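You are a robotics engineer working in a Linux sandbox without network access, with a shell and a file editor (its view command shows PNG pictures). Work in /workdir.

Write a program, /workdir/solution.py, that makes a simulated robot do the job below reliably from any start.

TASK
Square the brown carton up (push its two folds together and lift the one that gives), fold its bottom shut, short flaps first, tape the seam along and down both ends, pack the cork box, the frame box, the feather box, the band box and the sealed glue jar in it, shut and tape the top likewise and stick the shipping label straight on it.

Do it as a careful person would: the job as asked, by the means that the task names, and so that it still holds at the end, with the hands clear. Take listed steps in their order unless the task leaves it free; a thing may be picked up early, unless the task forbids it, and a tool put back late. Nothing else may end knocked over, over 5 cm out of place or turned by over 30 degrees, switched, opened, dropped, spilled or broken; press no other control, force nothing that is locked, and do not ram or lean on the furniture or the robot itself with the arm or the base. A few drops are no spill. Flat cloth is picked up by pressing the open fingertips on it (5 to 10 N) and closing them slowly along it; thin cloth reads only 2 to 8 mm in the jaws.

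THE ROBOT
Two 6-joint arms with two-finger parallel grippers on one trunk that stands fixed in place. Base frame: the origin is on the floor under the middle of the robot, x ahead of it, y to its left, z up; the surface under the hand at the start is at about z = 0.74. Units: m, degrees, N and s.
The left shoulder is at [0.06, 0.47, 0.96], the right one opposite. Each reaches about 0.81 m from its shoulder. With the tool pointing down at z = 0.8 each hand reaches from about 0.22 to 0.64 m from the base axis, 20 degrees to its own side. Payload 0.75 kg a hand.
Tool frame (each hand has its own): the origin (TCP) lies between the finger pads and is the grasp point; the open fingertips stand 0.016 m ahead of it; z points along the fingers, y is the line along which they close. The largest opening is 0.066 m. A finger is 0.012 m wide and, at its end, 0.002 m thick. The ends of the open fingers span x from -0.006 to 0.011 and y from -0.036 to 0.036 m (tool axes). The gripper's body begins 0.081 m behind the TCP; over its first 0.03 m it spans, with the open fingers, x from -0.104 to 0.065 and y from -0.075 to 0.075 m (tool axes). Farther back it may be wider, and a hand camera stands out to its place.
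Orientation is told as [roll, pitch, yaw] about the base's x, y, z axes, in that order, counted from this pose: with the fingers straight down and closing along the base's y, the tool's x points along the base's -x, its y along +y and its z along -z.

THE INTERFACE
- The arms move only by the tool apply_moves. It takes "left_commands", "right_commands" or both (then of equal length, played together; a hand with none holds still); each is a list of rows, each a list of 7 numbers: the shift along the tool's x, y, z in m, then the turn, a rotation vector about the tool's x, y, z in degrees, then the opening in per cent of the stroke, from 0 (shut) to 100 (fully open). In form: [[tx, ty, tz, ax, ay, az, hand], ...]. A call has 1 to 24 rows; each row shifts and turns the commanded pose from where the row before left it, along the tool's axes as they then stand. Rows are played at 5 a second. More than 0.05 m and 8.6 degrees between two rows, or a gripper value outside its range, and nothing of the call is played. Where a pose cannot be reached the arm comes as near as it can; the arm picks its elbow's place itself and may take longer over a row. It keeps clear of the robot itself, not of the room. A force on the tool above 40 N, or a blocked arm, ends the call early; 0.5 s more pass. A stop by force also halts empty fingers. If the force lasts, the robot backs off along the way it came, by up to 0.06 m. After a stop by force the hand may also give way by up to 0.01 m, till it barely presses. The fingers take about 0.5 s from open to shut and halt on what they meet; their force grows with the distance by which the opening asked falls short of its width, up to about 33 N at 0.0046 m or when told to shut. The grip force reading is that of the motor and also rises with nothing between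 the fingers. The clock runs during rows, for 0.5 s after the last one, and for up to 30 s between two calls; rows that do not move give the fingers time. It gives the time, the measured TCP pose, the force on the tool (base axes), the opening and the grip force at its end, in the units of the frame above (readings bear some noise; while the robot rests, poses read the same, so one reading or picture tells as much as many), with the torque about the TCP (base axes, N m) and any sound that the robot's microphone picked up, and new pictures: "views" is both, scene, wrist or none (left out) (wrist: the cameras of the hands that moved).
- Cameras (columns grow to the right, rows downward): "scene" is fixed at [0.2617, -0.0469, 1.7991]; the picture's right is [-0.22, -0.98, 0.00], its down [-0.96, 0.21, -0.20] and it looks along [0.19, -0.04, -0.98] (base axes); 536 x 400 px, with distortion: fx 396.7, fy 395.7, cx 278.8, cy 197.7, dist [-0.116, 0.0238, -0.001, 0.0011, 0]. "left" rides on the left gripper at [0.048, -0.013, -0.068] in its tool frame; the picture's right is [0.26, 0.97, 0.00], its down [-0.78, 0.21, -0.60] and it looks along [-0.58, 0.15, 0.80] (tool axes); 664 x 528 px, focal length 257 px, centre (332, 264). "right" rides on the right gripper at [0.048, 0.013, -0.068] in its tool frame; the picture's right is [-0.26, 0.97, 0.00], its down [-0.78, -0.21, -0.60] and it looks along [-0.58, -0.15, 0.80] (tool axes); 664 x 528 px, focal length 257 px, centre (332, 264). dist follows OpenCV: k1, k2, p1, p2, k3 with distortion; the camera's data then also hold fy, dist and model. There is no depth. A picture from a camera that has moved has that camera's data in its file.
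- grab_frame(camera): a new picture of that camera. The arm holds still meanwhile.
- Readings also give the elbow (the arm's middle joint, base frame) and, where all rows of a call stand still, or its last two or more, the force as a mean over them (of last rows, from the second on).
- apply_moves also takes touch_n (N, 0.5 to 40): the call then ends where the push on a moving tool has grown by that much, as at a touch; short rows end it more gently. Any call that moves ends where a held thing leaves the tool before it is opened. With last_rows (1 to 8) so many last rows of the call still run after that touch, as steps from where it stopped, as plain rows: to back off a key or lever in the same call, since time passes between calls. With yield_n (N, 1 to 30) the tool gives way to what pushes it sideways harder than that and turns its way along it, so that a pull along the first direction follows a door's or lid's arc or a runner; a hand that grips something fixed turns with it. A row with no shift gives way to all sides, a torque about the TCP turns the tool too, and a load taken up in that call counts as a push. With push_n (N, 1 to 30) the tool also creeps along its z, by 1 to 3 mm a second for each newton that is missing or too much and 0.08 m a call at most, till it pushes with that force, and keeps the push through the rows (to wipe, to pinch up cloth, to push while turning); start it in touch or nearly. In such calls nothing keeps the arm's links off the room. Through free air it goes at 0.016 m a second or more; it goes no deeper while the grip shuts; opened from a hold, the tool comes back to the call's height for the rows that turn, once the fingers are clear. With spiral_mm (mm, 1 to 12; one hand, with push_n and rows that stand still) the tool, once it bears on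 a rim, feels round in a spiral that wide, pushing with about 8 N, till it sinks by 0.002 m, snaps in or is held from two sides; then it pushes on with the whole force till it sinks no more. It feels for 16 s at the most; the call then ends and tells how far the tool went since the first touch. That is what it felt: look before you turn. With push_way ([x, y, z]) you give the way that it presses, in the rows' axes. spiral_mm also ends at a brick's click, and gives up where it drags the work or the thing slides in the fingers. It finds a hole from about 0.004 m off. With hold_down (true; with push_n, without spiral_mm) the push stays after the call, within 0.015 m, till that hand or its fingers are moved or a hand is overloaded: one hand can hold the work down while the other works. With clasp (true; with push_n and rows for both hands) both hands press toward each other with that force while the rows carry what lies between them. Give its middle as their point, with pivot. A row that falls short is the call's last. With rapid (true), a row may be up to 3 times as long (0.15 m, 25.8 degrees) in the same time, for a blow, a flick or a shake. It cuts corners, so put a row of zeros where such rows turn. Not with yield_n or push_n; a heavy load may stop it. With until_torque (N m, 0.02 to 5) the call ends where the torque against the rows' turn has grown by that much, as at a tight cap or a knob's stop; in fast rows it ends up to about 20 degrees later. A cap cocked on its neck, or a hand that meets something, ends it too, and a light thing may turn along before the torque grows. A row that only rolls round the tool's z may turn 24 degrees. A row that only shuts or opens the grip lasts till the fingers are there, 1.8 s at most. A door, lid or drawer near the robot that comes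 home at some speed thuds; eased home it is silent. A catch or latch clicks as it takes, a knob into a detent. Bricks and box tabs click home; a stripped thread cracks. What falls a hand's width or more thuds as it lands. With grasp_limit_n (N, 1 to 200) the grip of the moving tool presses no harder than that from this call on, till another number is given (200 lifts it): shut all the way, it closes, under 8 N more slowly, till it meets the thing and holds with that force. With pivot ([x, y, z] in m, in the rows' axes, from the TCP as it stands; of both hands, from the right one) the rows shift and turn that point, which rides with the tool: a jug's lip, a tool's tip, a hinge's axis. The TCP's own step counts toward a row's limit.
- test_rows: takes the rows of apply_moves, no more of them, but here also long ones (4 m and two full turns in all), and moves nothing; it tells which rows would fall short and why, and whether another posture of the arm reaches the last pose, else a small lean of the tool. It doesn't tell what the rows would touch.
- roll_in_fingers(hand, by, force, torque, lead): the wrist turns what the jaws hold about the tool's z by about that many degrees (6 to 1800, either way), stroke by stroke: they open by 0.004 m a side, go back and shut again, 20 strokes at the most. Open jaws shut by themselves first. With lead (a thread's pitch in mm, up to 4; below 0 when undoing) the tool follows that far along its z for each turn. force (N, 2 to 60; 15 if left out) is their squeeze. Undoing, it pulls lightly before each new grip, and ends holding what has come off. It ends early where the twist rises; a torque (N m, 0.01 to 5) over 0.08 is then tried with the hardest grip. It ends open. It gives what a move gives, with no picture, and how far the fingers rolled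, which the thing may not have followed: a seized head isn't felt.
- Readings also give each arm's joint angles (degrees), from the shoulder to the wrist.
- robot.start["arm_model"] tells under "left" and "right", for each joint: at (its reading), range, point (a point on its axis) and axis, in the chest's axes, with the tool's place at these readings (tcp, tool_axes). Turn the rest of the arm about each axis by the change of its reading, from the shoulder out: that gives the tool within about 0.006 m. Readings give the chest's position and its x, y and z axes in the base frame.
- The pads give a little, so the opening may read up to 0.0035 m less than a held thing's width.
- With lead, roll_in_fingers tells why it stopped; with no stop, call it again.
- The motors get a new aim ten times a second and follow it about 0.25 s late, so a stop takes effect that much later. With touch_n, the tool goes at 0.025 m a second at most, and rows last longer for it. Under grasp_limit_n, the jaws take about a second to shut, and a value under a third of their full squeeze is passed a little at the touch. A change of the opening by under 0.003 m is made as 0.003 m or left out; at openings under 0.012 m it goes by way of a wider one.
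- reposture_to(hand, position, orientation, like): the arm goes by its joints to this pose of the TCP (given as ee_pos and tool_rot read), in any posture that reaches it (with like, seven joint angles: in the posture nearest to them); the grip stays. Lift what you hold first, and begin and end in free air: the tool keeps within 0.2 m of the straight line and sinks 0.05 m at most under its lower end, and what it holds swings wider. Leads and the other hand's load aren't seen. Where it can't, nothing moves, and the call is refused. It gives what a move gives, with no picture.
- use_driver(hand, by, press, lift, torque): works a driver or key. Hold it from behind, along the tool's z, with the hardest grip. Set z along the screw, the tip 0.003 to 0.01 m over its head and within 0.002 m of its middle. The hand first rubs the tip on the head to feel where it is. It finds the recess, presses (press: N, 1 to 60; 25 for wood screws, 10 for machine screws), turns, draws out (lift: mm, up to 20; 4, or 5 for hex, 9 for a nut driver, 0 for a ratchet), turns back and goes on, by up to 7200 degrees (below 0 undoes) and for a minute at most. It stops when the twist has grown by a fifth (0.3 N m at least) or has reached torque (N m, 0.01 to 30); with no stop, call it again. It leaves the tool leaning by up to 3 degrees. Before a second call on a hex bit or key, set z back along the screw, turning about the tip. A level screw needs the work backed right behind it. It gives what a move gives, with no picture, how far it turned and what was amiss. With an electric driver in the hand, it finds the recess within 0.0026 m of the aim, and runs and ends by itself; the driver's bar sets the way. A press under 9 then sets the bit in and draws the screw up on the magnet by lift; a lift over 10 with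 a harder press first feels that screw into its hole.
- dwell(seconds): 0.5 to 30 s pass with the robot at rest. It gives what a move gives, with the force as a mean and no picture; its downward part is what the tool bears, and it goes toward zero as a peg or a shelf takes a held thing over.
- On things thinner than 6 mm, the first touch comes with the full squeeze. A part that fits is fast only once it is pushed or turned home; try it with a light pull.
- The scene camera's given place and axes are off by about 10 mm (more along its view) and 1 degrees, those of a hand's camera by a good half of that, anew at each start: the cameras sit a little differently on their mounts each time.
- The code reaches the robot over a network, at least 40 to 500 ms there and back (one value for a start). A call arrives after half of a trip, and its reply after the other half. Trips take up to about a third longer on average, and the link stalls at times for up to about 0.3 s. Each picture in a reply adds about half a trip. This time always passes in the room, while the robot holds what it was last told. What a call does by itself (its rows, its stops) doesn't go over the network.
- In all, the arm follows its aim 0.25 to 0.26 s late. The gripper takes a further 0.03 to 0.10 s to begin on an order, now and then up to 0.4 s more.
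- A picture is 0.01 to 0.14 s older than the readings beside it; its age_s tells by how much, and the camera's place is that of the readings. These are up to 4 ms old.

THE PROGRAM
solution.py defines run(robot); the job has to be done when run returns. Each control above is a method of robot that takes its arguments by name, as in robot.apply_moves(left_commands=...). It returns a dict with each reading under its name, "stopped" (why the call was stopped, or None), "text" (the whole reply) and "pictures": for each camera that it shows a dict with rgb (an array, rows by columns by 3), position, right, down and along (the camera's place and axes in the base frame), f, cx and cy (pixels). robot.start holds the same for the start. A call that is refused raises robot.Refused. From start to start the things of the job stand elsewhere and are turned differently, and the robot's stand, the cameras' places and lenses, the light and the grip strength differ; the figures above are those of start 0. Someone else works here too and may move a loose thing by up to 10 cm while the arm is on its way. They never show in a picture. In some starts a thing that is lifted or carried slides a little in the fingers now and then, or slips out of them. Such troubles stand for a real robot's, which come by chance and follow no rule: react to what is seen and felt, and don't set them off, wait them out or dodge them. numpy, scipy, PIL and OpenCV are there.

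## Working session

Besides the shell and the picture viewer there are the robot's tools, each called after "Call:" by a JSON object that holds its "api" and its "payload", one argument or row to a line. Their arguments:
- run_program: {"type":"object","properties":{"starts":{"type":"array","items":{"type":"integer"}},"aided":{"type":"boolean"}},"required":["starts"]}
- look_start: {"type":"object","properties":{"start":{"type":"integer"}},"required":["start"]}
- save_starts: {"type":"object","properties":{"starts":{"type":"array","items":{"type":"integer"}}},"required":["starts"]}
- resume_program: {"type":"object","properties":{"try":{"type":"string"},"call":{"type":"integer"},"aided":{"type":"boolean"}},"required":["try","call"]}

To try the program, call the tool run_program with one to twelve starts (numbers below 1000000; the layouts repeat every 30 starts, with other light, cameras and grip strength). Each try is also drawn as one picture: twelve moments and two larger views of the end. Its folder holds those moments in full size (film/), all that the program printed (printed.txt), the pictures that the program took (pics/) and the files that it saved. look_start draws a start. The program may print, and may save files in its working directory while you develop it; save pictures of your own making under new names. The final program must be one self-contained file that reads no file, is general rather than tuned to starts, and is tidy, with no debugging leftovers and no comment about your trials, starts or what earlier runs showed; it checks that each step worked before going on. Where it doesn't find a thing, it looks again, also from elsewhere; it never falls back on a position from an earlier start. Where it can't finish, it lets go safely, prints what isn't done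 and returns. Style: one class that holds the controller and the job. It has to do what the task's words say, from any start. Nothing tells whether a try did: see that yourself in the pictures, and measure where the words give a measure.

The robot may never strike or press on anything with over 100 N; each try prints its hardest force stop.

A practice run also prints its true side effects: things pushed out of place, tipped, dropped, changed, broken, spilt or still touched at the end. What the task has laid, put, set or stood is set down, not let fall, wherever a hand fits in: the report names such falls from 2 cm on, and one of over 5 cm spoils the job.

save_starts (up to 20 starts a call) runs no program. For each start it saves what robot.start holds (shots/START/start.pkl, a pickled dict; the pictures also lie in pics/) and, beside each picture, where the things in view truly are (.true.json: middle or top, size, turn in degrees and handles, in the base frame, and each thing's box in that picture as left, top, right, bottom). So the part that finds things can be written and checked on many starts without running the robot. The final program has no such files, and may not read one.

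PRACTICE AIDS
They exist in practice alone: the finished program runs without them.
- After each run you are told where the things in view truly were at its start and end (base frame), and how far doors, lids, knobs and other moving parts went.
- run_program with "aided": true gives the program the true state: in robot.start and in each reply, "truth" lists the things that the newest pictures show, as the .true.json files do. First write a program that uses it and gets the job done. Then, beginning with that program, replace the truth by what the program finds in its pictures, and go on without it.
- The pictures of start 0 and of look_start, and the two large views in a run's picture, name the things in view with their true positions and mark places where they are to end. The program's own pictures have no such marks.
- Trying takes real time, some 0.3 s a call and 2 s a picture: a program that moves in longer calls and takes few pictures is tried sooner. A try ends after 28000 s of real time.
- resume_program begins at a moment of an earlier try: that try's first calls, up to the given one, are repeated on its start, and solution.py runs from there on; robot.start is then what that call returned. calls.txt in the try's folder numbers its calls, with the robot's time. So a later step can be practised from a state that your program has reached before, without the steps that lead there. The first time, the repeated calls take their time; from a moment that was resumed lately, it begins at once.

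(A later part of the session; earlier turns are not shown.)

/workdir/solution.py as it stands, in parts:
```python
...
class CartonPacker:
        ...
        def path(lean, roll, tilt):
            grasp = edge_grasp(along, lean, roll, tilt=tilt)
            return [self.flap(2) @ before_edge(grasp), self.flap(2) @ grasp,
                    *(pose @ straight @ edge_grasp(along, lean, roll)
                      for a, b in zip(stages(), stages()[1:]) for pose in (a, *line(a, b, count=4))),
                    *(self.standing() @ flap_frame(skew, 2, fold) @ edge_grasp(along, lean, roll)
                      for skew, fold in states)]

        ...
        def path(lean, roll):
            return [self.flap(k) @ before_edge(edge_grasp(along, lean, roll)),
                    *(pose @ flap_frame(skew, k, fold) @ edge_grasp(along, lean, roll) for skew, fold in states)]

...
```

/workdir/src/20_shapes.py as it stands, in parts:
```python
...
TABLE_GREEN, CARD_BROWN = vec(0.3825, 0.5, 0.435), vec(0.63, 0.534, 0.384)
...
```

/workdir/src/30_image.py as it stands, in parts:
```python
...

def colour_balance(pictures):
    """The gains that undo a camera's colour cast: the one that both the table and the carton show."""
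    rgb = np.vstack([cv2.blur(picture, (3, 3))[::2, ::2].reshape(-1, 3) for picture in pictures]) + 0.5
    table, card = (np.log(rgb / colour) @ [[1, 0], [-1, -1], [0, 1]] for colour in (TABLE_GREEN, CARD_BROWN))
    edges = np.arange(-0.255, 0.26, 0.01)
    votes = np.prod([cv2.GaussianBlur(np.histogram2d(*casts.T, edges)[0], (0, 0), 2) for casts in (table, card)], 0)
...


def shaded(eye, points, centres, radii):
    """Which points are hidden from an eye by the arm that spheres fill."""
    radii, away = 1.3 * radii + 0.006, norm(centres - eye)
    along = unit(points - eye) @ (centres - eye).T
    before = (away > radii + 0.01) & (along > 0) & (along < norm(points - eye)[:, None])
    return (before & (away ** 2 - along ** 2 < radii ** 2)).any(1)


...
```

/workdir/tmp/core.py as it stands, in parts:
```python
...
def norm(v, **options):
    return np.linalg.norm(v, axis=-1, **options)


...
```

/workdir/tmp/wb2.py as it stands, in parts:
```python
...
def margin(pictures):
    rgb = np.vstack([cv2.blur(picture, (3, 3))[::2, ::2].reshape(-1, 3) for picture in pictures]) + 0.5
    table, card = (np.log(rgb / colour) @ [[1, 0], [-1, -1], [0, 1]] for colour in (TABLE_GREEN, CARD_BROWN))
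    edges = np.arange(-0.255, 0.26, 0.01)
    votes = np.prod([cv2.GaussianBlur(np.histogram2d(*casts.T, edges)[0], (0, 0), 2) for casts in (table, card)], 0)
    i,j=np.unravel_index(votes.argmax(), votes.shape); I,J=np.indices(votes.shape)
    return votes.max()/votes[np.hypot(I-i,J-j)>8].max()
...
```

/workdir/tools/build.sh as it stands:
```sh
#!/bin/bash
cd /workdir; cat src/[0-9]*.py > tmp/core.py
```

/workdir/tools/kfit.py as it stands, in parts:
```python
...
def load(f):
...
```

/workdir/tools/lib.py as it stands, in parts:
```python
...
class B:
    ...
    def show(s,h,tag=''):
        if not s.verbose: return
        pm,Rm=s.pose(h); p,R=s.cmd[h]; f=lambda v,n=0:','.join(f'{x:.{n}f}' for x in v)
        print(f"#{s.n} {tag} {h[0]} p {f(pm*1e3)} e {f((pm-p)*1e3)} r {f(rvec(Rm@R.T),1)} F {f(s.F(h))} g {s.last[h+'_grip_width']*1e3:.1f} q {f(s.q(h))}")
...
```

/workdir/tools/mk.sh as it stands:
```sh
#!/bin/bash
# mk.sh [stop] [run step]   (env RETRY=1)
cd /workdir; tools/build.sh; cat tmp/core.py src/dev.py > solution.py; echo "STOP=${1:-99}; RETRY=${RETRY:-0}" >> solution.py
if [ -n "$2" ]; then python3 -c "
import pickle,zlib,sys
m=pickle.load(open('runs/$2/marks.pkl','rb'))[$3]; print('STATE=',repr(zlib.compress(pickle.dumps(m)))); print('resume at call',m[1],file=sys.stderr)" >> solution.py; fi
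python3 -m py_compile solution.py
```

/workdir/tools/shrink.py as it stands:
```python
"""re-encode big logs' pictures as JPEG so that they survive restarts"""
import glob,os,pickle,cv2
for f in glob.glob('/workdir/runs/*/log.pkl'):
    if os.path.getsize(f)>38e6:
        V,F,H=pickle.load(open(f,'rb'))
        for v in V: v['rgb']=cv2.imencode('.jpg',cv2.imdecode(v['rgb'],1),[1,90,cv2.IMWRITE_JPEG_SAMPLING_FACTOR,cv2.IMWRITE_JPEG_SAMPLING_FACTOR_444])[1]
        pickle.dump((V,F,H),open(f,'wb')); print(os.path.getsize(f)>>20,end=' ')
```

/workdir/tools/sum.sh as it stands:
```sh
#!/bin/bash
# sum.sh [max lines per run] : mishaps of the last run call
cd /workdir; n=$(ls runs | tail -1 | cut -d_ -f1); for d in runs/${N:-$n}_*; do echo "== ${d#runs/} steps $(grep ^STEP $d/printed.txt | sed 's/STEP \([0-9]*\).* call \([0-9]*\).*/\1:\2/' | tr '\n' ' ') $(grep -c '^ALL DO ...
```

```bash
cd /workdir && python3 - <<'E'
s=open('src/30_image.py').read()
a=s.index('def colour_balance'); b=s.index('def shaded(eye')
s=s[:a]+'''def colour_balance(pictures):
    """The gains that undo a camera's colour cast: the mainly warm or cool one that both table and carton show."""
    rgb = np.vstack([cv2.blur(picture, (3, 3))[::2, ::2].reshape(-1, 3) for picture in pictures]) + 0.5
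    table, card = (np.log(rgb / colour) @ [[1, 0], [-1, -1], [0, 1]] for colour in (TABLE_GREEN, CARD_BROWN))
    edges, votes = np.arange(-0.305, 0.31, 0.01), 1
    for casts in (table, card):
        votes = votes * cv2.GaussianBlur(np.histogram2d(*casts[np.abs(casts.sum(1)) < 0.25].T, edges)[0], (0, 0), 2)
    shared = edges[list(np.unravel_index(votes.argmax(), votes.shape))] + 0.005
    return TABLE_GREEN / rgb[norm(table - shared) < 0.08].mean(0)


'''+s[b:]
open('src/30_image.py','w').write(s)
s=open('tmp/wb2.py').read()
s=s.replace("np.arange(-0.255, 0.26, 0.01)","np.arange(-0.305, 0.31, 0.01)").replace("*casts.T","*casts[np.abs(casts.sum(1)) < 0.25].T")
open('tmp/wb2.py','w').write(s)
E
tools/build.sh; python3 tmp/wb2.py 2>&1 | tail -22; python3 tmp/wb.py 2>&1 | grep -v "Warn\|^  \| left \[" | tail -20
```

```text
168
132.8156058330007 111_start38 scene [0.98  0.979 0.98 ]
484.99283567625525 112_start72 scene [0.986 0.989 0.987]
551.7920953484961 118_start107 scene [0.884 0.918 0.918]
573.2274911867389 111_start42 left [0.995 0.998 0.999]
597.4010076706404 110_start30 scene [0.986 0.994 0.99 ]
2357.2130656621475 111_start41 scene [0.766 0.826 0.858]
1493.7958964350496 118_start107 left [0.784 0.893 0.837]
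1450.2139237799743 119_start107 left [0.786 0.896 0.839]
551.7920953484961 118_start107 scene [0.884 0.918 0.918]
629.1085507668442 119_start107 scene [0.884 0.918 0.918]
797.0151396886229 110_start32 left [0.891 0.933 0.93 ]
4175.463730282771 119_start201 scene [0.921 0.953 0.948]
5287.22724468039 119_start201 right [0.944 0.961 0.963]
[[0.957 0.97  0.97 ]
 [0.99  0.994 0.992]
 [0.997 1.005 1.001]]
[(np.float64(260.9589807428745), '/workdir/shots/238/start.pkl'), (np.float64(282.7630245668471), '/workdir/shots/209/start.pkl'), (np.float64(564.8134323678534), '/workdir/shots/262/start.pkl'), (np.float64(620.1934215175239), '/workdir/shots/226/start.pkl')]
279 scene [1.378 1.501 1.513] [1.39 1.5  1.52] [34.539  0.407  0.653] [34.087  0.408  0.657]
226 right [1.43  1.411 1.414] [1.44 1.42 1.42] [34.565  0.407  0.648] [34.437  0.407  0.654]
216 scene [0.793 0.845 0.834] [0.8  0.85 0.84] [39.374  0.372  0.593] [39.148  0.373  0.597]
233 scene [0.738 0.924 1.006] [nan nan nan] [39.221  0.372  0.601] [nan nan nan]
[[18.177  0.314  0.492]
 [35.435  0.373  0.595]
 [36.905  0.389  0.621]
 [38.908  0.399  0.668]
 [46.568  0.479 12.985]]
[[ 0.553  0.669  0.559]
 [ 0.976  0.981  0.98 ]
 [ 0.991  0.993  0.993]
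 [ 1.004  1.008  1.006]
 [19.705 17.671 13.953]]
119_start107 scene 1  [36.57  0.4 ] [36.42  0.4 ] [36.52  0.4 ] [36.41  0.4 ] [36.55  0.4 ] [36.45  0.4 ] [36.53  0.4 ]
119_start107 left 13  [37.67  0.39] [37.52  0.39] [37.65  0.39] [37.5   0.39] [37.53  0.39] [37.63  0.39] [37.75  0.39]
119_start107 right 13  [36.74  0.39] [36.64  0.4 ] [36.69  0.39] [36.62  0.39] [36.74  0.4 ] [36.76  0.4 ] [36.69  0.39]
119_start201 scene 1  [37.12  0.4 ] [36.82  0.4 ] [36.94  0.4 ] [36.77  0.4 ] [36.93  0.4 ] [36.82  0.4 ] [37.   0.4]
119_start201 left 13  [37.33  0.39] [37.11  0.39] [37.24  0.39] [37.1   0.39] [37.26  0.39] [37.34  0.39] [37.6   0.39]
119_start201 right 13  [35.41  0.4 ] [35.23  0.4 ] [35.34  0.4 ] [35.2  0.4] [35.43  0.4 ] [35.4  0.4] [35.34  0.4 ]
```

```bash
cd /workdir && cat > tmp/ext.py <<'E'
import sys; sys.path.insert(0,'/workdir/tools')
from vis import *
R=[]
for d in sorted(glob.glob('/workdir/shots/*/start.pkl')):
    s=pickle.load(open(d,'rb'))
    for c,p in s['pictures'].items():
        pic=np.asarray(p['rgb'],np.uint8); g=pic[...,1].astype(np.float32)
        noise=np.median(np.abs(g-cv2.GaussianBlur(g,(0,0),1.5)))
        a=cv2.GaussianBlur(g,(0,0),.6); b=cv2.GaussianBlur(g,(0,0),2.5)
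        gr=lambda a:np.percentile(np.hypot(*np.gradient(a)),99.5)
        R.append(dict(n=d.split('/')[-2]+c[0],noise=noise,sharp=gr(a)/gr(b),clip=(pic.max(-1)>252).mean(),gain=colour_balance([pic])[1]*255 if c!='left' else 1.08))
for k in ('noise','sharp','clip','gain'):
  for c in 'slr':
    Q=sorted([r for r in R if r['n'][-1]==c],key=lambda r:r[k]); print(k,[(r['n'],round(float(r[k]),2)) for r in Q[:3]+[Q[len(Q)//2]]+Q[-4:]])
E
python3 tmp/ext.py 2>&1 | tail -12; RETRY=1 tools/mk.sh; python3 -c "import ast;ast.parse(open('/workdir/solution.py').read())"
```

```text
noise [('11s', 0.64), ('212s', 0.68), ('208s', 0.69), ('234s', 1.25), ('203s', 1.96), ('251s', 1.97), ('252s', 2.0), ('219s', 2.02)]
noise [('237l', 0.51), ('229l', 0.54), ('213l', 0.55), ('15l', 1.04), ('236l', 1.75), ('203l', 1.76), ('248l', 1.77), ('266l', 1.8)]
noise [('275r', 0.63), ('249r', 0.64), ('236r', 0.65), ('8r', 0.99), ('210r', 1.88), ('9r', 1.88), ('229r', 1.89), ('206r', 1.9)]
sharp [('224s', 2.43), ('264s', 2.48), ('259s', 2.55), ('276s', 2.88), ('217s', 3.29), ('25s', 3.29), ('23s', 3.3), ('247s', 3.46)]
sharp [('237l', 1.88), ('229l', 1.92), ('206l', 1.93), ('26l', 2.57), ('263l', 3.18), ('279l', 3.19), ('210l', 3.22), ('0l', 3.24)]
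sharp [('215r', 2.0), ('275r', 2.0), ('28r', 2.04), ('274r', 2.79), ('256r', 3.65), ('3r', 3.67), ('250r', 3.68), ('278r', 3.69)]
clip [('1s', 0.0), ('11s', 0.0), ('208s', 0.0), ('272s', 0.0), ('234s', 0.05), ('255s', 0.05), ('233s', 0.07), ('200s', 0.07)]
clip [('11l', 0.0), ('15l', 0.0), ('2l', 0.0), ('0l', 0.0), ('245l', 0.03), ('258l', 0.03), ('14l', 0.03), ('256l', 0.04)]
clip [('12r', 0.0), ('18r', 0.0), ('20r', 0.0), ('11r', 0.0), ('270r', 0.07), ('256r', 0.08), ('222r', 0.09), ('276r', 0.11)]
gain [('255s', 0.78), ('216s', 0.85), ('200s', 0.85), ('9s', 1.07), ('223s', 1.31), ('249s', 1.31), ('232s', 1.34), ('279s', 1.5)]
gain [('0l', 1.08), ('1l', 1.08), ('10l', 1.08), ('238l', 1.08), ('6l', 1.08), ('7l', 1.08), ('8l', 1.08), ('9l', 1.08)]
gain [('270r', 0.8), ('243r', 0.83), ('200r', 0.84), ('264r', 1.04), ('261r', 1.33), ('277r', 1.33), ('279r', 1.4), ('226r', 1.41)]
```

Call:
{"api": "run_program", "payload": {
  "starts": [107,233,209,222,279,255,276,206,229,237],
  "aided": true
}}

```text
start 107: the program ran to its end; ended at 2234 s after 871 calls; force stops 0; side effects: none; picture: runs/120_start107/film.png
truly, at the start (base frame, m): brown carton middle [0.461, -0.116, 0.742], turned -70.0 degrees; cork box middle [0.434, 0.066, 0.753], turned 18.0 degrees; brown carton inside top [0.419, -0.131, 0.819], turned -70.0 degrees; frame box middle [0.502, 0.197, 0.76], turned -180.0 degrees; feather box middle [0.39, 0.246, 0.755], turned 103.0 degrees; band box middle [0.501, 0.303, 0.754], turned -159.0 degrees; sealed glue jar middle [0.559, 0.069, 0.759], turned 98.0 degrees; shipping label middle [0.616, 0.181, 0.815], turned -80.0 degrees; brown carton left bottom flap middle [0.37, -0.117, 0.748], turned to 0.0 degrees (shut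 90.0, open 0.0); brown carton front bottom flap middle [0.377, -0.147, 0.742], turned to -0.0 degrees (shut 90.0, open 0.0); brown carton left wall middle [0.45, -0.087, 0.748], turned to 2.0 degrees (shut 90.0, open 0.0); brown carton back bottom flap middle [0.429, -0.287, 0.751], turned to 0.0 degrees (shut 90.0, open 0.0); brown carton left top flap middle [0.53, -0.058, 0.748], turned to 0.0 degrees (shut 90.0, open 0.0); brown carton front top flap middle [0.544, -0.085, 0.742], turned to -0.0 degrees (shut 90.0, open 0.0); brown carton back wall middle [0.513, -0.256, 0.751], turned to 178.0 degrees (shut 90.0, open 0.0); brown carton right bottom flap middle [0.443, -0.314, 0.744], turned to -0.0 degrees (shut 90.0, open 0.0)
truly, at the end (base frame, m): shipping label middle [0.397, -0.109, 0.845], turned -133.0 degrees; glued skirt middle [0.405, -0.708, 0.781], turned 90.0 degrees; glued skirt middle [0.45, -0.792, 0.781], turned 90.0 degrees; blank cork middle [0.385, -0.884, 0.757], turned -90.0 degrees; glued skirt middle [0.495, -0.708, 0.781], turned 90.0 degrees; blank cork middle [0.385, -0.932, 0.757], turned -90.0 degrees; glued skirt middle [0.54, -0.792, 0.781], turned 90.0 degrees
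truly, parts that move: brown carton left bottom flap turns from 90 (shut) to 0 (open) degrees: 0 at the start, 0 to 151.8 on the way, 89.7 at the end; brown carton front bottom flap turns from 90 (shut) to 0 (open) degrees: -0 at the start, -25.5 to 90.4 on the way, 89.9 at the end; brown carton left wall turns from 90 (shut) to 0 (open) degrees: 2 at the start, 2 to 135 on the way, 87.6 at the end; brown carton back bottom flap turns from 90 (shut) to 0 (open) degrees: 0 at the start, -23.2 to 90.5 on the way, 90 at the end; brown carton left top flap turns from 90 (shut) to 0 (open) degrees: 0 at the start, 0 to 134.3 on the way, 90.1 at the end; brown carton front top flap turns from 90 (shut) to 0 (open) degrees: -0 at the start, -51.1 to 90.4 on the way, 90.4 at the end; brown carton back wall turns from 90 (shut) to 0 (open) degrees: 178 at the start, 45 to 178 on the way, 92.4 at the end; brown carton right bottom flap turns from 90 (shut) to 0 (open) degrees: -0 at the start, -11.3 to 157.9 on the way, 89.7 at the end

start 233: the program ran to its end; ended at 2099 s after 825 calls; force stops 0; side effects: none; picture: runs/120_start233/film.png
truly, at the start (base frame, m): brown carton middle [0.46, -0.202, 0.742], turned -96.0 degrees; cork box middle [0.346, 0.025, 0.753], turned -28.0 degrees; brown carton inside top [0.416, -0.197, 0.819], turned -96.0 degrees; frame box middle [0.46, -0.027, 0.76], turned -159.0 degrees; feather box middle [0.337, 0.196, 0.755], turned -152.0 degrees; band box middle [0.45, 0.203, 0.754], turned -174.0 degrees; sealed glue jar middle [0.575, 0.231, 0.759], turned 60.0 degrees; shipping label middle [0.585, 0.02, 0.815], turned -90.0 degrees; brown carton left bottom flap middle [0.379, -0.163, 0.748],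 turned to 0.0 degrees (shut 90.0, open 0.0); brown carton front bottom flap middle [0.372, -0.193, 0.742], turned to -0.0 degrees (shut 90.0, open 0.0); brown carton left wall middle [0.464, -0.172, 0.748], turned to 2.0 degrees (shut 90.0, open 0.0); brown carton back bottom flap middle [0.355, -0.342, 0.751], turned to 0.0 degrees (shut 90.0, open 0.0); label feeder middle [0.611, 0.02, 0.777], turned -90.0 degrees; brown carton back wall middle [0.444, -0.351, 0.751], turned to 178.0 degrees (shut 90.0, open 0.0); brown carton left top flap middle [0.548, -0.182, 0.748], turned to 0.0 degrees (shut 90.0, open 0.0); brown carton front top flap middle [0.549, -0.212, 0.742], turned to -0.0 degrees (shut 90.0, open 0.0)
truly, at the end (base frame, m): brown carton middle [0.436, -0.074, 0.792], turned -43.0 degrees; shipping label middle [0.404, -0.112, 0.845], turned -134.0 degrees; glued skirt middle [0.355, -0.808, 0.781], turned 90.0 degrees; glued skirt middle [0.445, -0.808, 0.781], turned 90.0 degrees; glued skirt middle [0.4, -0.892, 0.781], turned 90.0 degrees; glued skirt middle [0.535, -0.808, 0.781], turned 90.0 degrees; glued skirt middle [0.49, -0.892, 0.781], turned 90.0 degrees
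truly, parts that move: brown carton left bottom flap turns from 90 (shut) to 0 (open) degrees: 0 at the start, 0 to 155.6 on the way, 89.7 at the end; brown carton front bottom flap turns from 90 (shut) to 0 (open) degrees: -0 at the start, -25.3 to 90.5 on the way, 90.1 at the end; brown carton left wall turns from 90 (shut) to 0 (open) degrees: 2 at the start, 2 to 135 on the way, 89 at the end; brown carton back bottom flap turns from 90 (shut) to 0 (open) degrees: 0 at the start, -26.3 to 90.6 on the way, 90 at the end; brown carton back wall turns from 90 (shut) to 0 (open) degrees: 178 at the start, 45 to 178 on the way, 91 at the end; brown carton left top flap turns from 90 (shut) to 0 (open) degrees: 0 at the start, 0 to 156.3 on the way, 93 at the end; brown carton front top flap turns from 90 (shut) to 0 (open) degrees: -0 at the start, -54 to 90.5 on the way, 90.5 at the end; brown carton back top flap turns from 90 (shut) to 0 (open) degrees: 0 at the start, -54.7 to 90.6 on the way, 90.3 at the end

start 209: the program ran to its end; ended at 1982 s after 820 calls; force stops 0; side effects: none; picture: runs/120_start209/film.png
truly, at the start (base frame, m): cork box middle [0.405, 0.122, 0.753], turned 17.0 degrees; brown carton inside top [0.362, -0.16, 0.818], turned -95.0 degrees; frame box middle [0.434, 0.012, 0.76], turned 111.0 degrees; feather box middle [0.394, 0.212, 0.755], turned -9.0 degrees; band box middle [0.514, 0.227, 0.754], turned 122.0 degrees; sealed glue jar middle [0.309, 0.056, 0.759], turned -109.0 degrees; shipping label middle [0.617, 0.118, 0.815], turned -78.0 degrees; brown carton back bottom flap middle [0.306, -0.306, 0.751], turned to 0.0 degrees (shut 90.0, open 0.0); brown carton back wall middle [0.395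, -0.313, 0.751], turned to 178.0 degrees (shut 90.0, open 0.0); brown carton front bottom flap middle [0.318, -0.156, 0.742], turned to 0.0 degrees (shut 90.0, open 0.0); brown carton left bottom flap middle [0.325, -0.126, 0.748], turned to 0.0 degrees (shut 90.0, open 0.0); brown carton left wall middle [0.409, -0.133, 0.748], turned to 2.0 degrees (shut 90.0, open 0.0); brown carton back top flap middle [0.484, -0.32, 0.751], turned to 0.0 degrees (shut 90.0, open 0.0); brown carton front top flap middle [0.495, -0.17, 0.742], turned to 0.0 degrees (shut 90.0, open 0.0); brown carton left top flap middle [0.494, -0.14, 0.748], turned to 0.0 degrees (shut 90.0, open 0.0)
truly, at the end (base frame, m): brown carton middle [0.441, -0.064, 0.792], turned -41.0 degrees; shipping label middle [0.413, -0.101, 0.845], turned -131.0 degrees; glued skirt middle [0.355, -0.758, 0.781], turned 90.0 degrees; glued skirt middle [0.445, -0.758, 0.781], turned 90.0 degrees; glued skirt middle [0.4, -0.842, 0.781], turned 90.0 degrees; glued skirt middle [0.535, -0.758, 0.781], turned 90.0 degrees; red tape gun middle [0.553, -0.591, 0.769], turned 2.0 degrees; glued skirt middle [0.49, -0.842, 0.781], turned 90.0 degrees; blank cork middle [0.335, -0.934, 0.757], turned -90.0 degrees
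truly, parts that move: brown carton back bottom flap turns from 90 (shut) to 0 (open) degrees: 0 at the start, -26.9 to 90.5 on the way, 90.1 at the end; brown carton back wall turns from 90 (shut) to 0 (open) degrees: 178 at the start, 45 to 178 on the way, 92.2 at the end; brown carton front bottom flap turns from 90 (shut) to 0 (open) degrees: 0 at the start, -26.1 to 90.4 on the way, 90.2 at the end; brown carton left bottom flap turns from 90 (shut) to 0 (open) degrees: 0 at the start, 0 to 153.8 on the way, 89.7 at the end; brown carton left wall turns from 90 (shut) to 0 (open) degrees: 2 at the start, 2 to 135 on the way, 87.8 at the end; brown carton back top flap turns from 90 (shut) to 0 (open) degrees: 0 at the start, -54.9 to 90.3 on the way, 90.2 at the end; brown carton front top flap turns from 90 (shut) to 0 (open) degrees: 0 at the start, -54.7 to 90.4 on the way, 90.3 at the end; brown carton left top flap turns from 90 (shut) to 0 (open) degrees: 0 at the start, -0.1 to 149.8 on the way, 90.1 at the end

start 222: the program ran to its end; ended at 2093 s after 873 calls; force stops 0; side effects: none; picture: runs/120_start222/film.png
truly, at the start (base frame, m): brown carton middle [0.517, -0.237, 0.742], turned -96.0 degrees; cork box middle [0.331, -0.028, 0.753], turned -124.0 degrees; brown carton inside top [0.472, -0.233, 0.819], turned -96.0 degrees; frame box middle [0.476, -0.012, 0.76], turned -116.0 degrees; feather box middle [0.335, 0.118, 0.755], turned -107.0 degrees; band box middle [0.479, 0.093, 0.754], turned 0.0 degrees; sealed glue jar middle [0.417, 0.189, 0.759], turned 98.0 degrees; shipping label middle [0.593, 0.008, 0.815], turned -96.0 degrees; brown carton back wall middle [0.502, -0.386, 0.751], turned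 to 178.0 degrees (shut 90.0, open 0.0); brown carton back bottom flap middle [0.413, -0.377, 0.751], turned to 0.0 degrees (shut 90.0, open 0.0); brown carton front bottom flap middle [0.428, -0.228, 0.742], turned to -0.0 degrees (shut 90.0, open 0.0); brown carton left bottom flap middle [0.435, -0.199, 0.748], turned to 0.0 degrees (shut 90.0, open 0.0); brown carton left wall middle [0.52, -0.207, 0.748], turned to 2.0 degrees (shut 90.0, open 0.0); brown carton back top flap middle [0.59, -0.395, 0.751], turned to 0.0 degrees (shut 90.0, open 0.0); brown carton front top flap middle [0.605, -0.246, 0.742], turned to -0.0 degrees (shut 90.0, open 0.0); brown carton left top flap middle [0.604, -0.216, 0.748], turned to 0.0 degrees (shut 90.0, open 0.0)
truly, at the end (base frame, m): brown carton middle [0.432, -0.077, 0.792], turned -42.0 degrees; shipping label middle [0.404, -0.115, 0.845], turned -132.0 degrees; glued skirt middle [0.355, -0.808, 0.781], turned 90.0 degrees; glued skirt middle [0.445, -0.808, 0.781], turned 90.0 degrees; red tape gun middle [0.519, -0.636, 0.769], turned 12.0 degrees; glued skirt middle [0.4, -0.892, 0.781], turned 90.0 degrees; glued skirt middle [0.535, -0.808, 0.781], turned 90.0 degrees; glued skirt middle [0.49, -0.892, 0.781], turned 90.0 degrees
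truly, parts that move: brown carton back wall turns from 90 (shut) to 0 (open) degrees: 178 at the start, 45 to 178 on the way, 92.3 at the end; brown carton back bottom flap turns from 90 (shut) to 0 (open) degrees: 0 at the start, -28.2 to 90.4 on the way, 90 at the end; brown carton front bottom flap turns from 90 (shut) to 0 (open) degrees: -0 at the start, -24.4 to 90.4 on the way, 90.2 at the end; brown carton left bottom flap turns from 90 (shut) to 0 (open) degrees: 0 at the start, 0 to 151.6 on the way, 89.7 at the end; brown carton left wall turns from 90 (shut) to 0 (open) degrees: 2 at the start, 2 to 135 on the way, 87.7 at the end; brown carton back top flap turns from 90 (shut) to 0 (open) degrees: 0 at the start, -55.6 to 90.3 on the way, 90.2 at the end; brown carton front top flap turns from 90 (shut) to 0 (open) degrees: -0 at the start, -54.4 to 90.4 on the way, 90.4 at the end; brown carton left top flap turns from 90 (shut) to 0 (open) degrees: 0 at the start, 0 to 151.5 on the way, 90.4 at the end

start 279: the program ran to its end; ended at 1991 s after 834 calls; force stops 0; side effects: none; picture: runs/120_start279/film.png
truly, at the start (base frame, m): brown carton middle [0.521, -0.144, 0.742], turned -83.0 degrees; cork box middle [0.332, 0.066, 0.753], turned -11.0 degrees; brown carton inside top [0.476, -0.15, 0.818], turned -83.0 degrees; frame box middle [0.541, 0.135, 0.76], turned 88.0 degrees; feather box middle [0.339, 0.176, 0.755], turned -6.0 degrees; band box middle [0.551, 0.235, 0.754], turned 115.0 degrees; sealed glue jar middle [0.428, 0.019, 0.759], turned 1.0 degrees; shipping label middle [0.63, 0.068, 0.815], turned -98.0 degrees; brown carton front bottom flap middle [0.432, -0.155, 0.742], turned to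 0.0 degrees (shut 90.0, open 0.0); brown carton left bottom flap middle [0.433, -0.125, 0.748], turned to 0.0 degrees (shut 90.0, open 0.0); brown carton back bottom flap middle [0.45, -0.304, 0.751], turned to 0.0 degrees (shut 90.0, open 0.0); brown carton left wall middle [0.517, -0.114, 0.748], turned to 2.0 degrees (shut 90.0, open 0.0); brown carton back wall middle [0.539, -0.293, 0.751], turned to 178.0 degrees (shut 90.0, open 0.0); label feeder middle [0.656, 0.064, 0.777], turned -98.0 degrees; brown carton left top flap middle [0.601, -0.104, 0.748], turned to 0.0 degrees (shut 90.0, open 0.0); brown carton front top flap middle [0.609, -0.134, 0.742], turned to 0.0 degrees (shut 90.0, open 0.0)
truly, at the end (base frame, m): brown carton middle [0.439, -0.073, 0.792], turned -41.0 degrees; shipping label middle [0.411, -0.111, 0.845], turned -130.0 degrees; glued skirt middle [0.355, -0.758, 0.781], turned 90.0 degrees; glued skirt middle [0.445, -0.758, 0.781], turned 90.0 degrees; red tape gun middle [0.466, -0.485, 0.769], turned 11.0 degrees; glued skirt middle [0.4, -0.842, 0.781], turned 90.0 degrees; glued skirt middle [0.535, -0.758, 0.781], turned 90.0 degrees; glued skirt middle [0.49, -0.842, 0.781], turned 90.0 degrees; blank cork middle [0.335, -0.934, 0.757], turned -90.0 degrees
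truly, parts that move: brown carton front bottom flap turns from 90 (shut) to 0 (open) degrees: 0 at the start, -26.5 to 90.4 on the way, 90.1 at the end; brown carton left bottom flap turns from 90 (shut) to 0 (open) degrees: 0 at the start, 0 to 152.3 on the way, 89.7 at the end; brown carton back bottom flap turns from 90 (shut) to 0 (open) degrees: 0 at the start, -26.5 to 90.4 on the way, 90 at the end; brown carton left wall turns from 90 (shut) to 0 (open) degrees: 2 at the start, 2 to 135 on the way, 87.8 at the end; brown carton back wall turns from 90 (shut) to 0 (open) degrees: 178 at the start, 45 to 178 on the way, 92.2 at the end; brown carton left top flap turns from 90 (shut) to 0 (open) degrees: 0 at the start, 0 to 155.6 on the way, 91 at the end; brown carton front top flap turns from 90 (shut) to 0 (open) degrees: 0 at the start, -53 to 90.4 on the way, 90.4 at the end; brown carton back top flap turns from 90 (shut) to 0 (open) degrees: 0 at the start, -56.8 to 90.4 on the way, 90.2 at the end

start 255: the program did not end by itself; ended at 179 s after 64 calls; force stops 0; side effects: none; picture: runs/120_start255/film.png
truly, at the start (base frame, m): brown carton middle [0.501, -0.216, 0.742], turned -78.0 degrees; cork box middle [0.399, 0.009, 0.753], turned 63.0 degrees; brown carton inside top [0.458, -0.225, 0.818], turned -78.0 degrees; frame box middle [0.516, 0.007, 0.76], turned -82.0 degrees; feather box middle [0.366, 0.134, 0.755], turned -48.0 degrees; band box middle [0.465, 0.191, 0.754], turned 111.0 degrees; sealed glue jar middle [0.578, 0.212, 0.759], turned -71.0 degrees; shipping label middle [0.603, 0.091, 0.815], turned -94.0 degrees; brown carton left bottom flap middle [0.412, -0.204, 0.748], turned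 to 0.0 degrees (shut 90.0, open 0.0); brown carton front bottom flap middle [0.415, -0.234, 0.742], turned to 0.0 degrees (shut 90.0, open 0.0); brown carton left wall middle [0.495, -0.186, 0.748], turned to 2.0 degrees (shut 90.0, open 0.0); brown carton back bottom flap middle [0.445, -0.381, 0.751], turned to 0.0 degrees (shut 90.0, open 0.0); brown carton left top flap middle [0.578, -0.169, 0.748], turned to 0.0 degrees (shut 90.0, open 0.0); label feeder middle [0.629, 0.089, 0.777], turned -94.0 degrees; brown carton front top flap middle [0.588, -0.198, 0.742], turned to 0.0 degrees (shut 90.0, open 0.0); brown carton back wall middle [0.532, -0.362, 0.751], turned to 178.0 degrees (shut 90.0, open 0.0)
truly, at the end (base frame, m): cork box middle [0.399, 0.009, 0.753], turned 63.0 degrees; brown carton inside top [0.458, -0.225, 0.818], turned -78.0 degrees; frame box middle [0.516, 0.007, 0.76], turned -82.0 degrees; feather box middle [0.366, 0.134, 0.755], turned -48.0 degrees; band box middle [0.465, 0.191, 0.754], turned 111.0 degrees; sealed glue jar middle [0.578, 0.212, 0.759], turned -71.0 degrees; shipping label middle [0.603, 0.091, 0.815], turned -94.0 degrees; glued skirt middle [0.405, -0.808, 0.781], turned 90.0 degrees; glued skirt middle [0.495, -0.808, 0.781], turned 90.0 degrees; red tape gun middle [0.548, -0.64, 0.769], turned 8.0 degrees; brown carton back bottom flap middle [0.445, -0.381, 0.751], turned to 0.0 degrees (shut 90.0, open 0.0); glued skirt middle [0.45, -0.892, 0.781], turned 90.0 degrees; glued skirt middle [0.585, -0.808, 0.781], turned 90.0 degrees; brown carton back wall middle [0.532, -0.362, 0.751], turned to 178.0 degrees (shut 90.0, open 0.0)
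truly, parts that move: brown carton left bottom flap turns from 90 (shut) to 0 (open) degrees: 0 at the start, 0 to 0 on the way, 0 at the end; brown carton front bottom flap turns from 90 (shut) to 0 (open) degrees: 0 at the start, 0 to 0 on the way, 0 at the end; brown carton left wall turns from 90 (shut) to 0 (open) degrees: 2 at the start, 2 to 2 on the way, 2 at the end; brown carton back bottom flap turns from 90 (shut) to 0 (open) degrees: 0 at the start, 0 to 0 on the way, 0 at the end; brown carton left top flap turns from 90 (shut) to 0 (open) degrees: 0 at the start, 0 to 0 on the way, 0 at the end; brown carton front top flap turns from 90 (shut) to 0 (open) degrees: 0 at the start, 0 to 0 on the way, 0 at the end; brown carton back wall turns from 90 (shut) to 0 (open) degrees: 178 at the start, 178 to 178 on the way, 178 at the end; brown carton back top flap turns from 90 (shut) to 0 (open) degrees: 0 at the start, 0 to 0 on the way, 0 at the end
STEP 0 find the things call 0 07:17:19 cpu 0 pics 0
  sh -6,1,1 edges [0.295 0.26 ] car at 510,-288,747/-78 nz-0 err 1,-1,-1/0.1 sq 2(2)  shi yaw -4(-3.7) off 0,-0,0 tilt0 [0.814, 0.816] tap err 4,-0,-0/-0 cor err -0,-0,0/1 fra err 0,-0,-0/-1 fea err 0,-0,-0/-0 ban err -0,0,0/-1 glu err 0,0,-0/-0
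STEP 1 open the carton call 60 07:22:07 cpu 46 pics 27
  61 see carto sh0.87 x1 d1 ?

start 276: the program ran to its end; ended at 1904 s after 821 calls; force stops 0; side effects: none; picture: runs/120_start276/film.png
truly, at the start (base frame, m): brown carton middle [0.368, -0.256, 0.742], turned -77.0 degrees; cork box middle [0.33, 0.038, 0.753], turned -29.0 degrees; brown carton inside top [0.325, -0.265, 0.818], turned -77.0 degrees; frame box middle [0.451, -0.062, 0.76], turned 87.0 degrees; feather box middle [0.331, 0.146, 0.755], turned 101.0 degrees; band box middle [0.599, -0.087, 0.754], turned -171.0 degrees; sealed glue jar middle [0.35, -0.09, 0.759], turned -115.0 degrees; shipping label middle [0.473, 0.094, 0.815], turned -67.0 degrees; brown carton back top flap middle [0.487, -0.383, 0.751], turned to 0.0 degrees (shut 90.0, open 0.0); brown carton back wall middle [0.401, -0.402, 0.751], turned to 178.0 degrees (shut 90.0, open 0.0); brown carton back bottom flap middle [0.314, -0.421, 0.751], turned to 0.0 degrees (shut 90.0, open 0.0); label feeder middle [0.497, 0.104, 0.777], turned -67.0 degrees; brown carton front top flap middle [0.455, -0.236, 0.742], turned to 0.0 degrees (shut 90.0, open 0.0); brown carton left top flap middle [0.444, -0.208, 0.748], turned to 0.0 degrees (shut 90.0, open 0.0); brown carton left wall middle [0.362, -0.226, 0.748], turned to 2.0 degrees (shut 90.0, open 0.0); brown carton front bottom flap middle [0.281, -0.275, 0.742], turned to 0.0 degrees (shut 90.0, open 0.0)
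truly, at the end (base frame, m): brown carton middle [0.435, -0.068, 0.792], turned -38.0 degrees; shipping label middle [0.408, -0.107, 0.845], turned -127.0 degrees; red tape gun middle [0.469, -0.65, 0.769], turned -8.0 degrees; glued skirt middle [0.355, -0.858, 0.781], turned 90.0 degrees; glued skirt middle [0.445, -0.858, 0.781], turned 90.0 degrees; glued skirt middle [0.535, -0.858, 0.781], turned 90.0 degrees; glued skirt middle [0.4, -0.942, 0.781], turned 90.0 degrees
truly, parts that move: brown carton back top flap turns from 90 (shut) to 0 (open) degrees: 0 at the start, -56.4 to 90.4 on the way, 90.2 at the end; brown carton back wall turns from 90 (shut) to 0 (open) degrees: 178 at the start, 45 to 178 on the way, 91 at the end; brown carton back bottom flap turns from 90 (shut) to 0 (open) degrees: 0 at the start, -23.3 to 90.5 on the way, 90 at the end; brown carton front top flap turns from 90 (shut) to 0 (open) degrees: 0 at the start, -52.9 to 90.4 on the way, 90.4 at the end; brown carton left top flap turns from 90 (shut) to 0 (open) degrees: 0 at the start, 0 to 145.9 on the way, 90.6 at the end; brown carton left wall turns from 90 (shut) to 0 (open) degrees: 2 at the start, 2 to 135 on the way, 89 at the end; brown carton front bottom flap turns from 90 (shut) to 0 (open) degrees: 0 at the start, -26.7 to 90.5 on the way, 90.2 at the end; brown carton left bottom flap turns from 90 (shut) to 0 (open) degrees: 0 at the start, 0 to 154.2 on the way, 89.7 at the end

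start 206: the program ran to its end; ended at 719 s after 256 calls; force stops 0; side effects: none; picture: runs/120_start206/film.png
truly, at the start (base frame, m): brown carton middle [0.478, -0.163, 0.742], turned -80.0 degrees; cork box middle [0.303, 0.062, 0.753], turned -162.0 degrees; brown carton inside top [0.435, -0.17, 0.819], turned -80.0 degrees; frame box middle [0.444, 0.034, 0.76], turned -163.0 degrees; feather box middle [0.462, 0.255, 0.755], turned -16.0 degrees; band box middle [0.421, 0.135, 0.754], turned -169.0 degrees; sealed glue jar middle [0.313, 0.16, 0.759], turned -99.0 degrees; shipping label middle [0.598, 0.092, 0.815], turned -119.0 degrees; brown carton left bottom flap middle [0.39, -0.148, 0.748], turned to 0.0 degrees (shut 90.0, open 0.0); brown carton front bottom flap middle [0.391, -0.178, 0.742], turned to -0.0 degrees (shut 90.0, open 0.0); brown carton back bottom flap middle [0.416, -0.326, 0.751], turned to 0.0 degrees (shut 90.0, open 0.0); brown carton left wall middle [0.473, -0.133, 0.748], turned to 2.0 degrees (shut 90.0, open 0.0); brown carton back wall middle [0.504, -0.311, 0.751], turned to 178.0 degrees (shut 90.0, open 0.0); brown carton left top flap middle [0.557, -0.119, 0.748], turned to 0.0 degrees (shut 90.0, open 0.0); brown carton front top flap middle [0.566, -0.148, 0.742], turned to -0.0 degrees (shut 90.0, open 0.0); brown carton back top flap middle [0.591, -0.296, 0.751], turned to 0.0 degrees (shut 90.0, open 0.0)
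truly, at the end (base frame, m): brown carton middle [0.467, -0.08, 0.866], turned 144.0 degrees; cork box middle [0.326, 0.239, 0.753], turned -1.0 degrees; brown carton inside top [0.422, -0.142, 0.911], turned 144.0 degrees; frame box middle [0.444, 0.034, 0.76], turned -163.0 degrees; feather box middle [0.462, 0.255, 0.755], turned -16.0 degrees; band box middle [0.421, 0.135, 0.754], turned -169.0 degrees; sealed glue jar middle [0.313, 0.16, 0.759], turned -99.0 degrees; shipping label middle [0.598, 0.092, 0.815], turned -119.0 degrees; glued skirt middle [0.355, -0.758, 0.781], turned 90.0 degrees; glued skirt middle [0.445, -0.758, 0.781], turned 90.0 degrees; glued skirt middle [0.4, -0.842, 0.781], turned 90.0 degrees; glued skirt middle [0.535, -0.758, 0.781], turned 90.0 degrees; glued skirt middle [0.49, -0.842, 0.781], turned 90.0 degrees; red tape gun middle [0.572, -0.564, 0.769], turned -4.0 degrees; blank cork middle [0.335, -0.934, 0.757], turned -90.0 degrees; brown carton back bottom flap middle [0.336, -0.161, 0.955], turned to -1.4 degrees (shut 90.0, open 0.0)
truly, parts that move: brown carton left bottom flap turns from 90 (shut) to 0 (open) degrees: 0 at the start, 0 to 0.7 on the way, 0.2 at the end; brown carton front bottom flap turns from 90 (shut) to 0 (open) degrees: -0 at the start, -9.9 to 1 on the way, -1.4 at the end; brown carton back bottom flap turns from 90 (shut) to 0 (open) degrees: 0 at the start, -6 to 0.8 on the way, -1.4 at the end; brown carton left wall turns from 90 (shut) to 0 (open) degrees: 2 at the start, 2 to 67.1 on the way, 67.1 at the end; brown carton back wall turns from 90 (shut) to 0 (open) degrees: 178 at the start, 78.9 to 178 on the way, 112.9 at the end; brown carton left top flap turns from 90 (shut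) to 0 (open) degrees: 0 at the start, -0.9 to 0 on the way, -0.9 at the end; brown carton front top flap turns from 90 (shut) to 0 (open) degrees: -0 at the start, -0 to 4.6 on the way, 0.3 at the end; brown carton back top flap turns from 90 (shut) to 0 (open) degrees: 0 at the start, -1 to 0.1 on the way, -0.8 at the end

start 229: the program ran to its end; ended at 1851 s after 777 calls; force stops 0; side effects: none; picture: runs/120_start229/film.png
truly, at the start (base frame, m): brown carton middle [0.502, -0.1, 0.742], turned -92.0 degrees; cork box middle [0.358, 0.085, 0.753], turned 60.0 degrees; brown carton inside top [0.457, -0.099, 0.819], turned -92.0 degrees; frame box middle [0.492, 0.194, 0.76], turned -75.0 degrees; feather box middle [0.337, 0.353, 0.755], turned 19.0 degrees; band box middle [0.542, 0.35, 0.754], turned -38.0 degrees; sealed glue jar middle [0.36, 0.245, 0.759], turned 150.0 degrees; shipping label middle [0.599, 0.192, 0.815], turned -106.0 degrees; brown carton left bottom flap middle [0.418, -0.067, 0.748], turned to 0.0 degrees (shut 90.0, open 0.0); brown carton front bottom flap middle [0.413, -0.097, 0.742], turned to -0.0 degrees (shut 90.0, open 0.0); brown carton back bottom flap middle [0.408, -0.247, 0.751], turned to 0.0 degrees (shut 90.0, open 0.0); label feeder middle [0.624, 0.185, 0.777], turned -106.0 degrees; brown carton left wall middle [0.503, -0.07, 0.748], turned to 2.0 degrees (shut 90.0, open 0.0); brown carton back wall middle [0.497, -0.25, 0.751], turned to 178.0 degrees (shut 90.0, open 0.0); brown carton left top flap middle [0.587, -0.073, 0.748], turned to 0.0 degrees (shut 90.0, open 0.0); brown carton front top flap middle [0.59, -0.103, 0.742], turned to -0.0 degrees (shut 90.0, open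 0.0)
truly, at the end (base frame, m): brown carton middle [0.44, -0.07, 0.792], turned -41.0 degrees; shipping label middle [0.412, -0.107, 0.845], turned -132.0 degrees; glued skirt middle [0.355, -0.658, 0.781], turned 90.0 degrees; glued skirt middle [0.445, -0.658, 0.781], turned 90.0 degrees; glued skirt middle [0.4, -0.742, 0.781], turned 90.0 degrees; glued skirt middle [0.49, -0.742, 0.781], turned 90.0 degrees; glued skirt middle [0.535, -0.658, 0.781], turned 90.0 degrees; blank cork middle [0.335, -0.834, 0.757], turned -90.0 degrees; red tape gun middle [0.478, -0.424, 0.769], turned -10.0 degrees; blank cork middle [0.335, -0.882, 0.757], turned -90.0 degrees
truly, parts that move: brown carton left bottom flap turns from 90 (shut) to 0 (open) degrees: 0 at the start, 0 to 157 on the way, 89.7 at the end; brown carton front bottom flap turns from 90 (shut) to 0 (open) degrees: -0 at the start, -25.8 to 90.4 on the way, 90 at the end; brown carton back bottom flap turns from 90 (shut) to 0 (open) degrees: 0 at the start, -27.1 to 90.4 on the way, 90 at the end; brown carton left wall turns from 90 (shut) to 0 (open) degrees: 2 at the start, 2 to 135 on the way, 88 at the end; brown carton back wall turns from 90 (shut) to 0 (open) degrees: 178 at the start, 45 to 178 on the way, 92 at the end; brown carton left top flap turns from 90 (shut) to 0 (open) degrees: 0 at the start, 0 to 148 on the way, 90.2 at the end; brown carton front top flap turns from 90 (shut) to 0 (open) degrees: -0 at the start, -53.3 to 90.4 on the way, 90.4 at the end; brown carton back top flap turns from 90 (shut) to 0 (open) degrees: 0 at the start, -56 to 90.4 on the way, 90.2 at the end

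start 237: the program ran to its end; ended at 2652 s after 1021 calls; force stops 0; side effects: none; picture: runs/120_start237/film.png
truly, at the start (base frame, m): cork box middle [0.323, 0.012, 0.753], turned -65.0 degrees; brown carton inside top [0.369, -0.222, 0.818], turned -99.0 degrees; frame box middle [0.439, -0.022, 0.76], turned -129.0 degrees; feather box middle [0.35, 0.143, 0.755], turned 118.0 degrees; band box middle [0.515, 0.171, 0.754], turned 125.0 degrees; sealed glue jar middle [0.582, -0.082, 0.759], turned -67.0 degrees; shipping label middle [0.61, 0.062, 0.815], turned -93.0 degrees; brown carton front bottom flap middle [0.325, -0.215, 0.742], turned to 0.0 degrees (shut 90.0, open 0.0); brown carton left bottom flap middle [0.333, -0.186, 0.748], turned to 0.0 degrees (shut 90.0, open 0.0); brown carton back bottom flap middle [0.302, -0.363, 0.751], turned to 0.0 degrees (shut 90.0, open 0.0); brown carton left wall middle [0.417, -0.199, 0.748], turned to 2.0 degrees (shut 90.0, open 0.0); brown carton back wall middle [0.39, -0.377, 0.751], turned to 178.0 degrees (shut 90.0, open 0.0); brown carton left top flap middle [0.501, -0.212, 0.748], turned to 0.0 degrees (shut 90.0, open 0.0); brown carton front top flap middle [0.5, -0.243, 0.742], turned to 0.0 degrees (shut 90.0, open 0.0); brown carton back top flap middle [0.477, -0.391, 0.751], turned to 0.0 degrees (shut 90.0, open 0.0)
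truly, at the end (base frame, m): brown carton middle [0.443, -0.073, 0.792], turned -42.0 degrees; shipping label middle [0.414, -0.11, 0.845], turned -132.0 degrees; glued skirt middle [0.355, -0.808, 0.781], turned 90.0 degrees; red tape gun middle [0.47, -0.658, 0.769], turned 1.0 degrees; glued skirt middle [0.445, -0.808, 0.781], turned 90.0 degrees; glued skirt middle [0.4, -0.892, 0.781], turned 90.0 degrees; glued skirt middle [0.535, -0.808, 0.781], turned 90.0 degrees; glued skirt middle [0.49, -0.892, 0.781], turned 90.0 degrees
truly, parts that move: brown carton front bottom flap turns from 90 (shut) to 0 (open) degrees: 0 at the start, -26.5 to 90.5 on the way, 90.2 at the end; brown carton left bottom flap turns from 90 (shut) to 0 (open) degrees: 0 at the start, 0 to 153.6 on the way, 89.7 at the end; brown carton back bottom flap turns from 90 (shut) to 0 (open) degrees: 0 at the start, -23.5 to 90.5 on the way, 90 at the end; brown carton left wall turns from 90 (shut) to 0 (open) degrees: 2 at the start, 2 to 135 on the way, 88.3 at the end; brown carton back wall turns from 90 (shut) to 0 (open) degrees: 178 at the start, 45 to 178 on the way, 91.7 at the end; brown carton left top flap turns from 90 (shut) to 0 (open) degrees: 0 at the start, 0 to 154.4 on the way, 91.2 at the end; brown carton front top flap turns from 90 (shut) to 0 (open) degrees: 0 at the start, -48.2 to 90.4 on the way, 90.4 at the end; brown carton back top flap turns from 90 (shut) to 0 (open) degrees: 0 at the start, -43.5 to 90.4 on the way, 90.2 at the end
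```

```bash
cd /workdir && python3 tools/shrink.py 2>&1 | tail -3; N=120 tools/sum.sh 14 230; cat runs/120_start255/printed.txt | cut -c1-300; tail -5 runs/120_start255/calls.txt; ls -la runs/120_start255; dmesg 2>/dev/null | tail -5; free -m; uptime
```

```text
21 22 20 22 9 23 24 23 20 == 120_start107 steps 0:0 1:61 2:110 3:144 4:213 5:302 6:367 7:412 8:456 9:513 10:559 11:603 12:706 13:789 14:843  DONE
== 120_start206 steps 0:0 1:60 2:128  FAILED
Mishap: the left hand does not get hold of the flap.
  171 MISHAP square_walls:1696 take_flap:1612 at 386,-106,876/142 nz-85 err 7,-28,1/-0.4 sq 67(40) bb-3 l e0,2,-12 F-0,1,-5 r e1,-1,0 F2,0,-3
Mishap: the carton is not to be seen.
  195 MISHAP take_stock:2424 ?
Mishap: the carton is not to be seen.
  215 MISHAP take_stock:2424 ?
Mishap: the carton is not to be seen.
  235 MISHAP take_stock:2424 ?
Mishap: the carton is not to be seen.
  254 MISHAP take_stock:2424 ?
ERR 256 RuntimeError('the carton is not to be seen') ['attempt:2437', 'take_stock:2424']
== 120_start209 steps 0:0 1:60 2:170 3:203 4:272 5:355 6:420 7:464 8:510 9:556 10:578 11:623 12:675 13:759 14:793  DONE
== 120_start222 steps 0:0 1:60 2:148 3:181 4:253 5:336 6:401 7:447 8:469 9:577 10:623 11:669 12:722 13:806 14:843  DONE
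Mishap: the band box slipped out of the fingers.
  508 MISHAP pack:2255 stow:2225 check_grip:1245 at 379,-185,791/-80 nz90 err 3,-0,-0/0.2 sq 88(91) bb90 rb90 bt-29 ft-28 r e5,1,-1 F2,1,3
== 120_start229 steps 0:0 1:60 2:94 3:126 4:227 5:311 6:378 7:402 8:445 9:491 10:536 11:581 12:634 13:716 14:750  DONE
== 120_start233 steps 0:0 1:60 2:148 3:182 4:227 5:311 6:376 7:422 8:466 9:511 10:558 11:602 12:656 13:759 14:795  DONE
Mishap: a move ended early (stopped in row 6 (right hand): the held thing left the tool).
  729 MISHAP seal:2112 put_gun_back:1965 move:908 travel:897 ?
== 120_start237 steps 0:0 1:60 2:314 3:346 4:418 5:514 6:599 7:644 8:688 9:734 10:757 11:801 12:879 13:959 14:994  DONE
== 120_start255 steps 0:0 1:60  FAILED
== 120_start276 steps 0:0 1:60 2:207 3:240 4:280 5:363 6:430 7:454 8:498 9:539 10:584 11:607 12:659 13:755 14:792  DONE
== 120_start279 steps 0:0 1:60 2:157 3:191 4:234 5:319 6:385 7:430 8:473 9:519 10:566 11:610 12:689 13:772 14:807  DONE
STEP 0 find the things call 0 07:17:19 cpu 0 pics 0
  sh -6,1,1 edges [0.295 0.26 ] car at 510,-288,747/-78 nz-0 err 1,-1,-1/0.1 sq 2(2)  shi yaw -4(-3.7) off 0,-0,0 tilt0 [0.814, 0.816] tap err 4,-0,-0/-0 cor err -0,-0,0/1 fra err 0,-0,-0/-1 fea err 0,-0,-0/-0 ban err -0,0,0/-1 glu err 0,0,-0/-0
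STEP 1 open the carton call 60 07:22:07 cpu 46 pics 27
  61 see carto sh0.87 x1 d1 ?
60 131.0 s apply_moves
61 161.3 s grab_frame
62 177.1 s apply_moves
63 178.1 s apply_moves
64 178.3 s grab_frame
total 1448
drwxr-xr-x   4 agent agent    4096 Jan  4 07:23 .
drwxr-xr-x 229 agent agent   12288 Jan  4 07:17 ..
-rw-r--r--   1 agent agent    1415 Jan  1  1970 calls.txt
drwxr-xr-x   2 agent agent    4096 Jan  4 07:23 film
-rw-r--r--   1 agent agent 1308615 Jan  1  1970 film.png
drwxr-xr-x   2 agent agent    4096 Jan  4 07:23 pics
-rw-r--r--   1 agent agent     383 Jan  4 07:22 printed.txt
-rw-r--r--   1 agent agent  135971 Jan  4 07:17 solution.py
               total        used        free      shared  buff/cache   available
Mem:            3984         447        3310          13         479        3537
Swap:              0           0           0
 08:15:24 up 11:56,  0 users,  load average: 0.25, 0.11, 0.35
```

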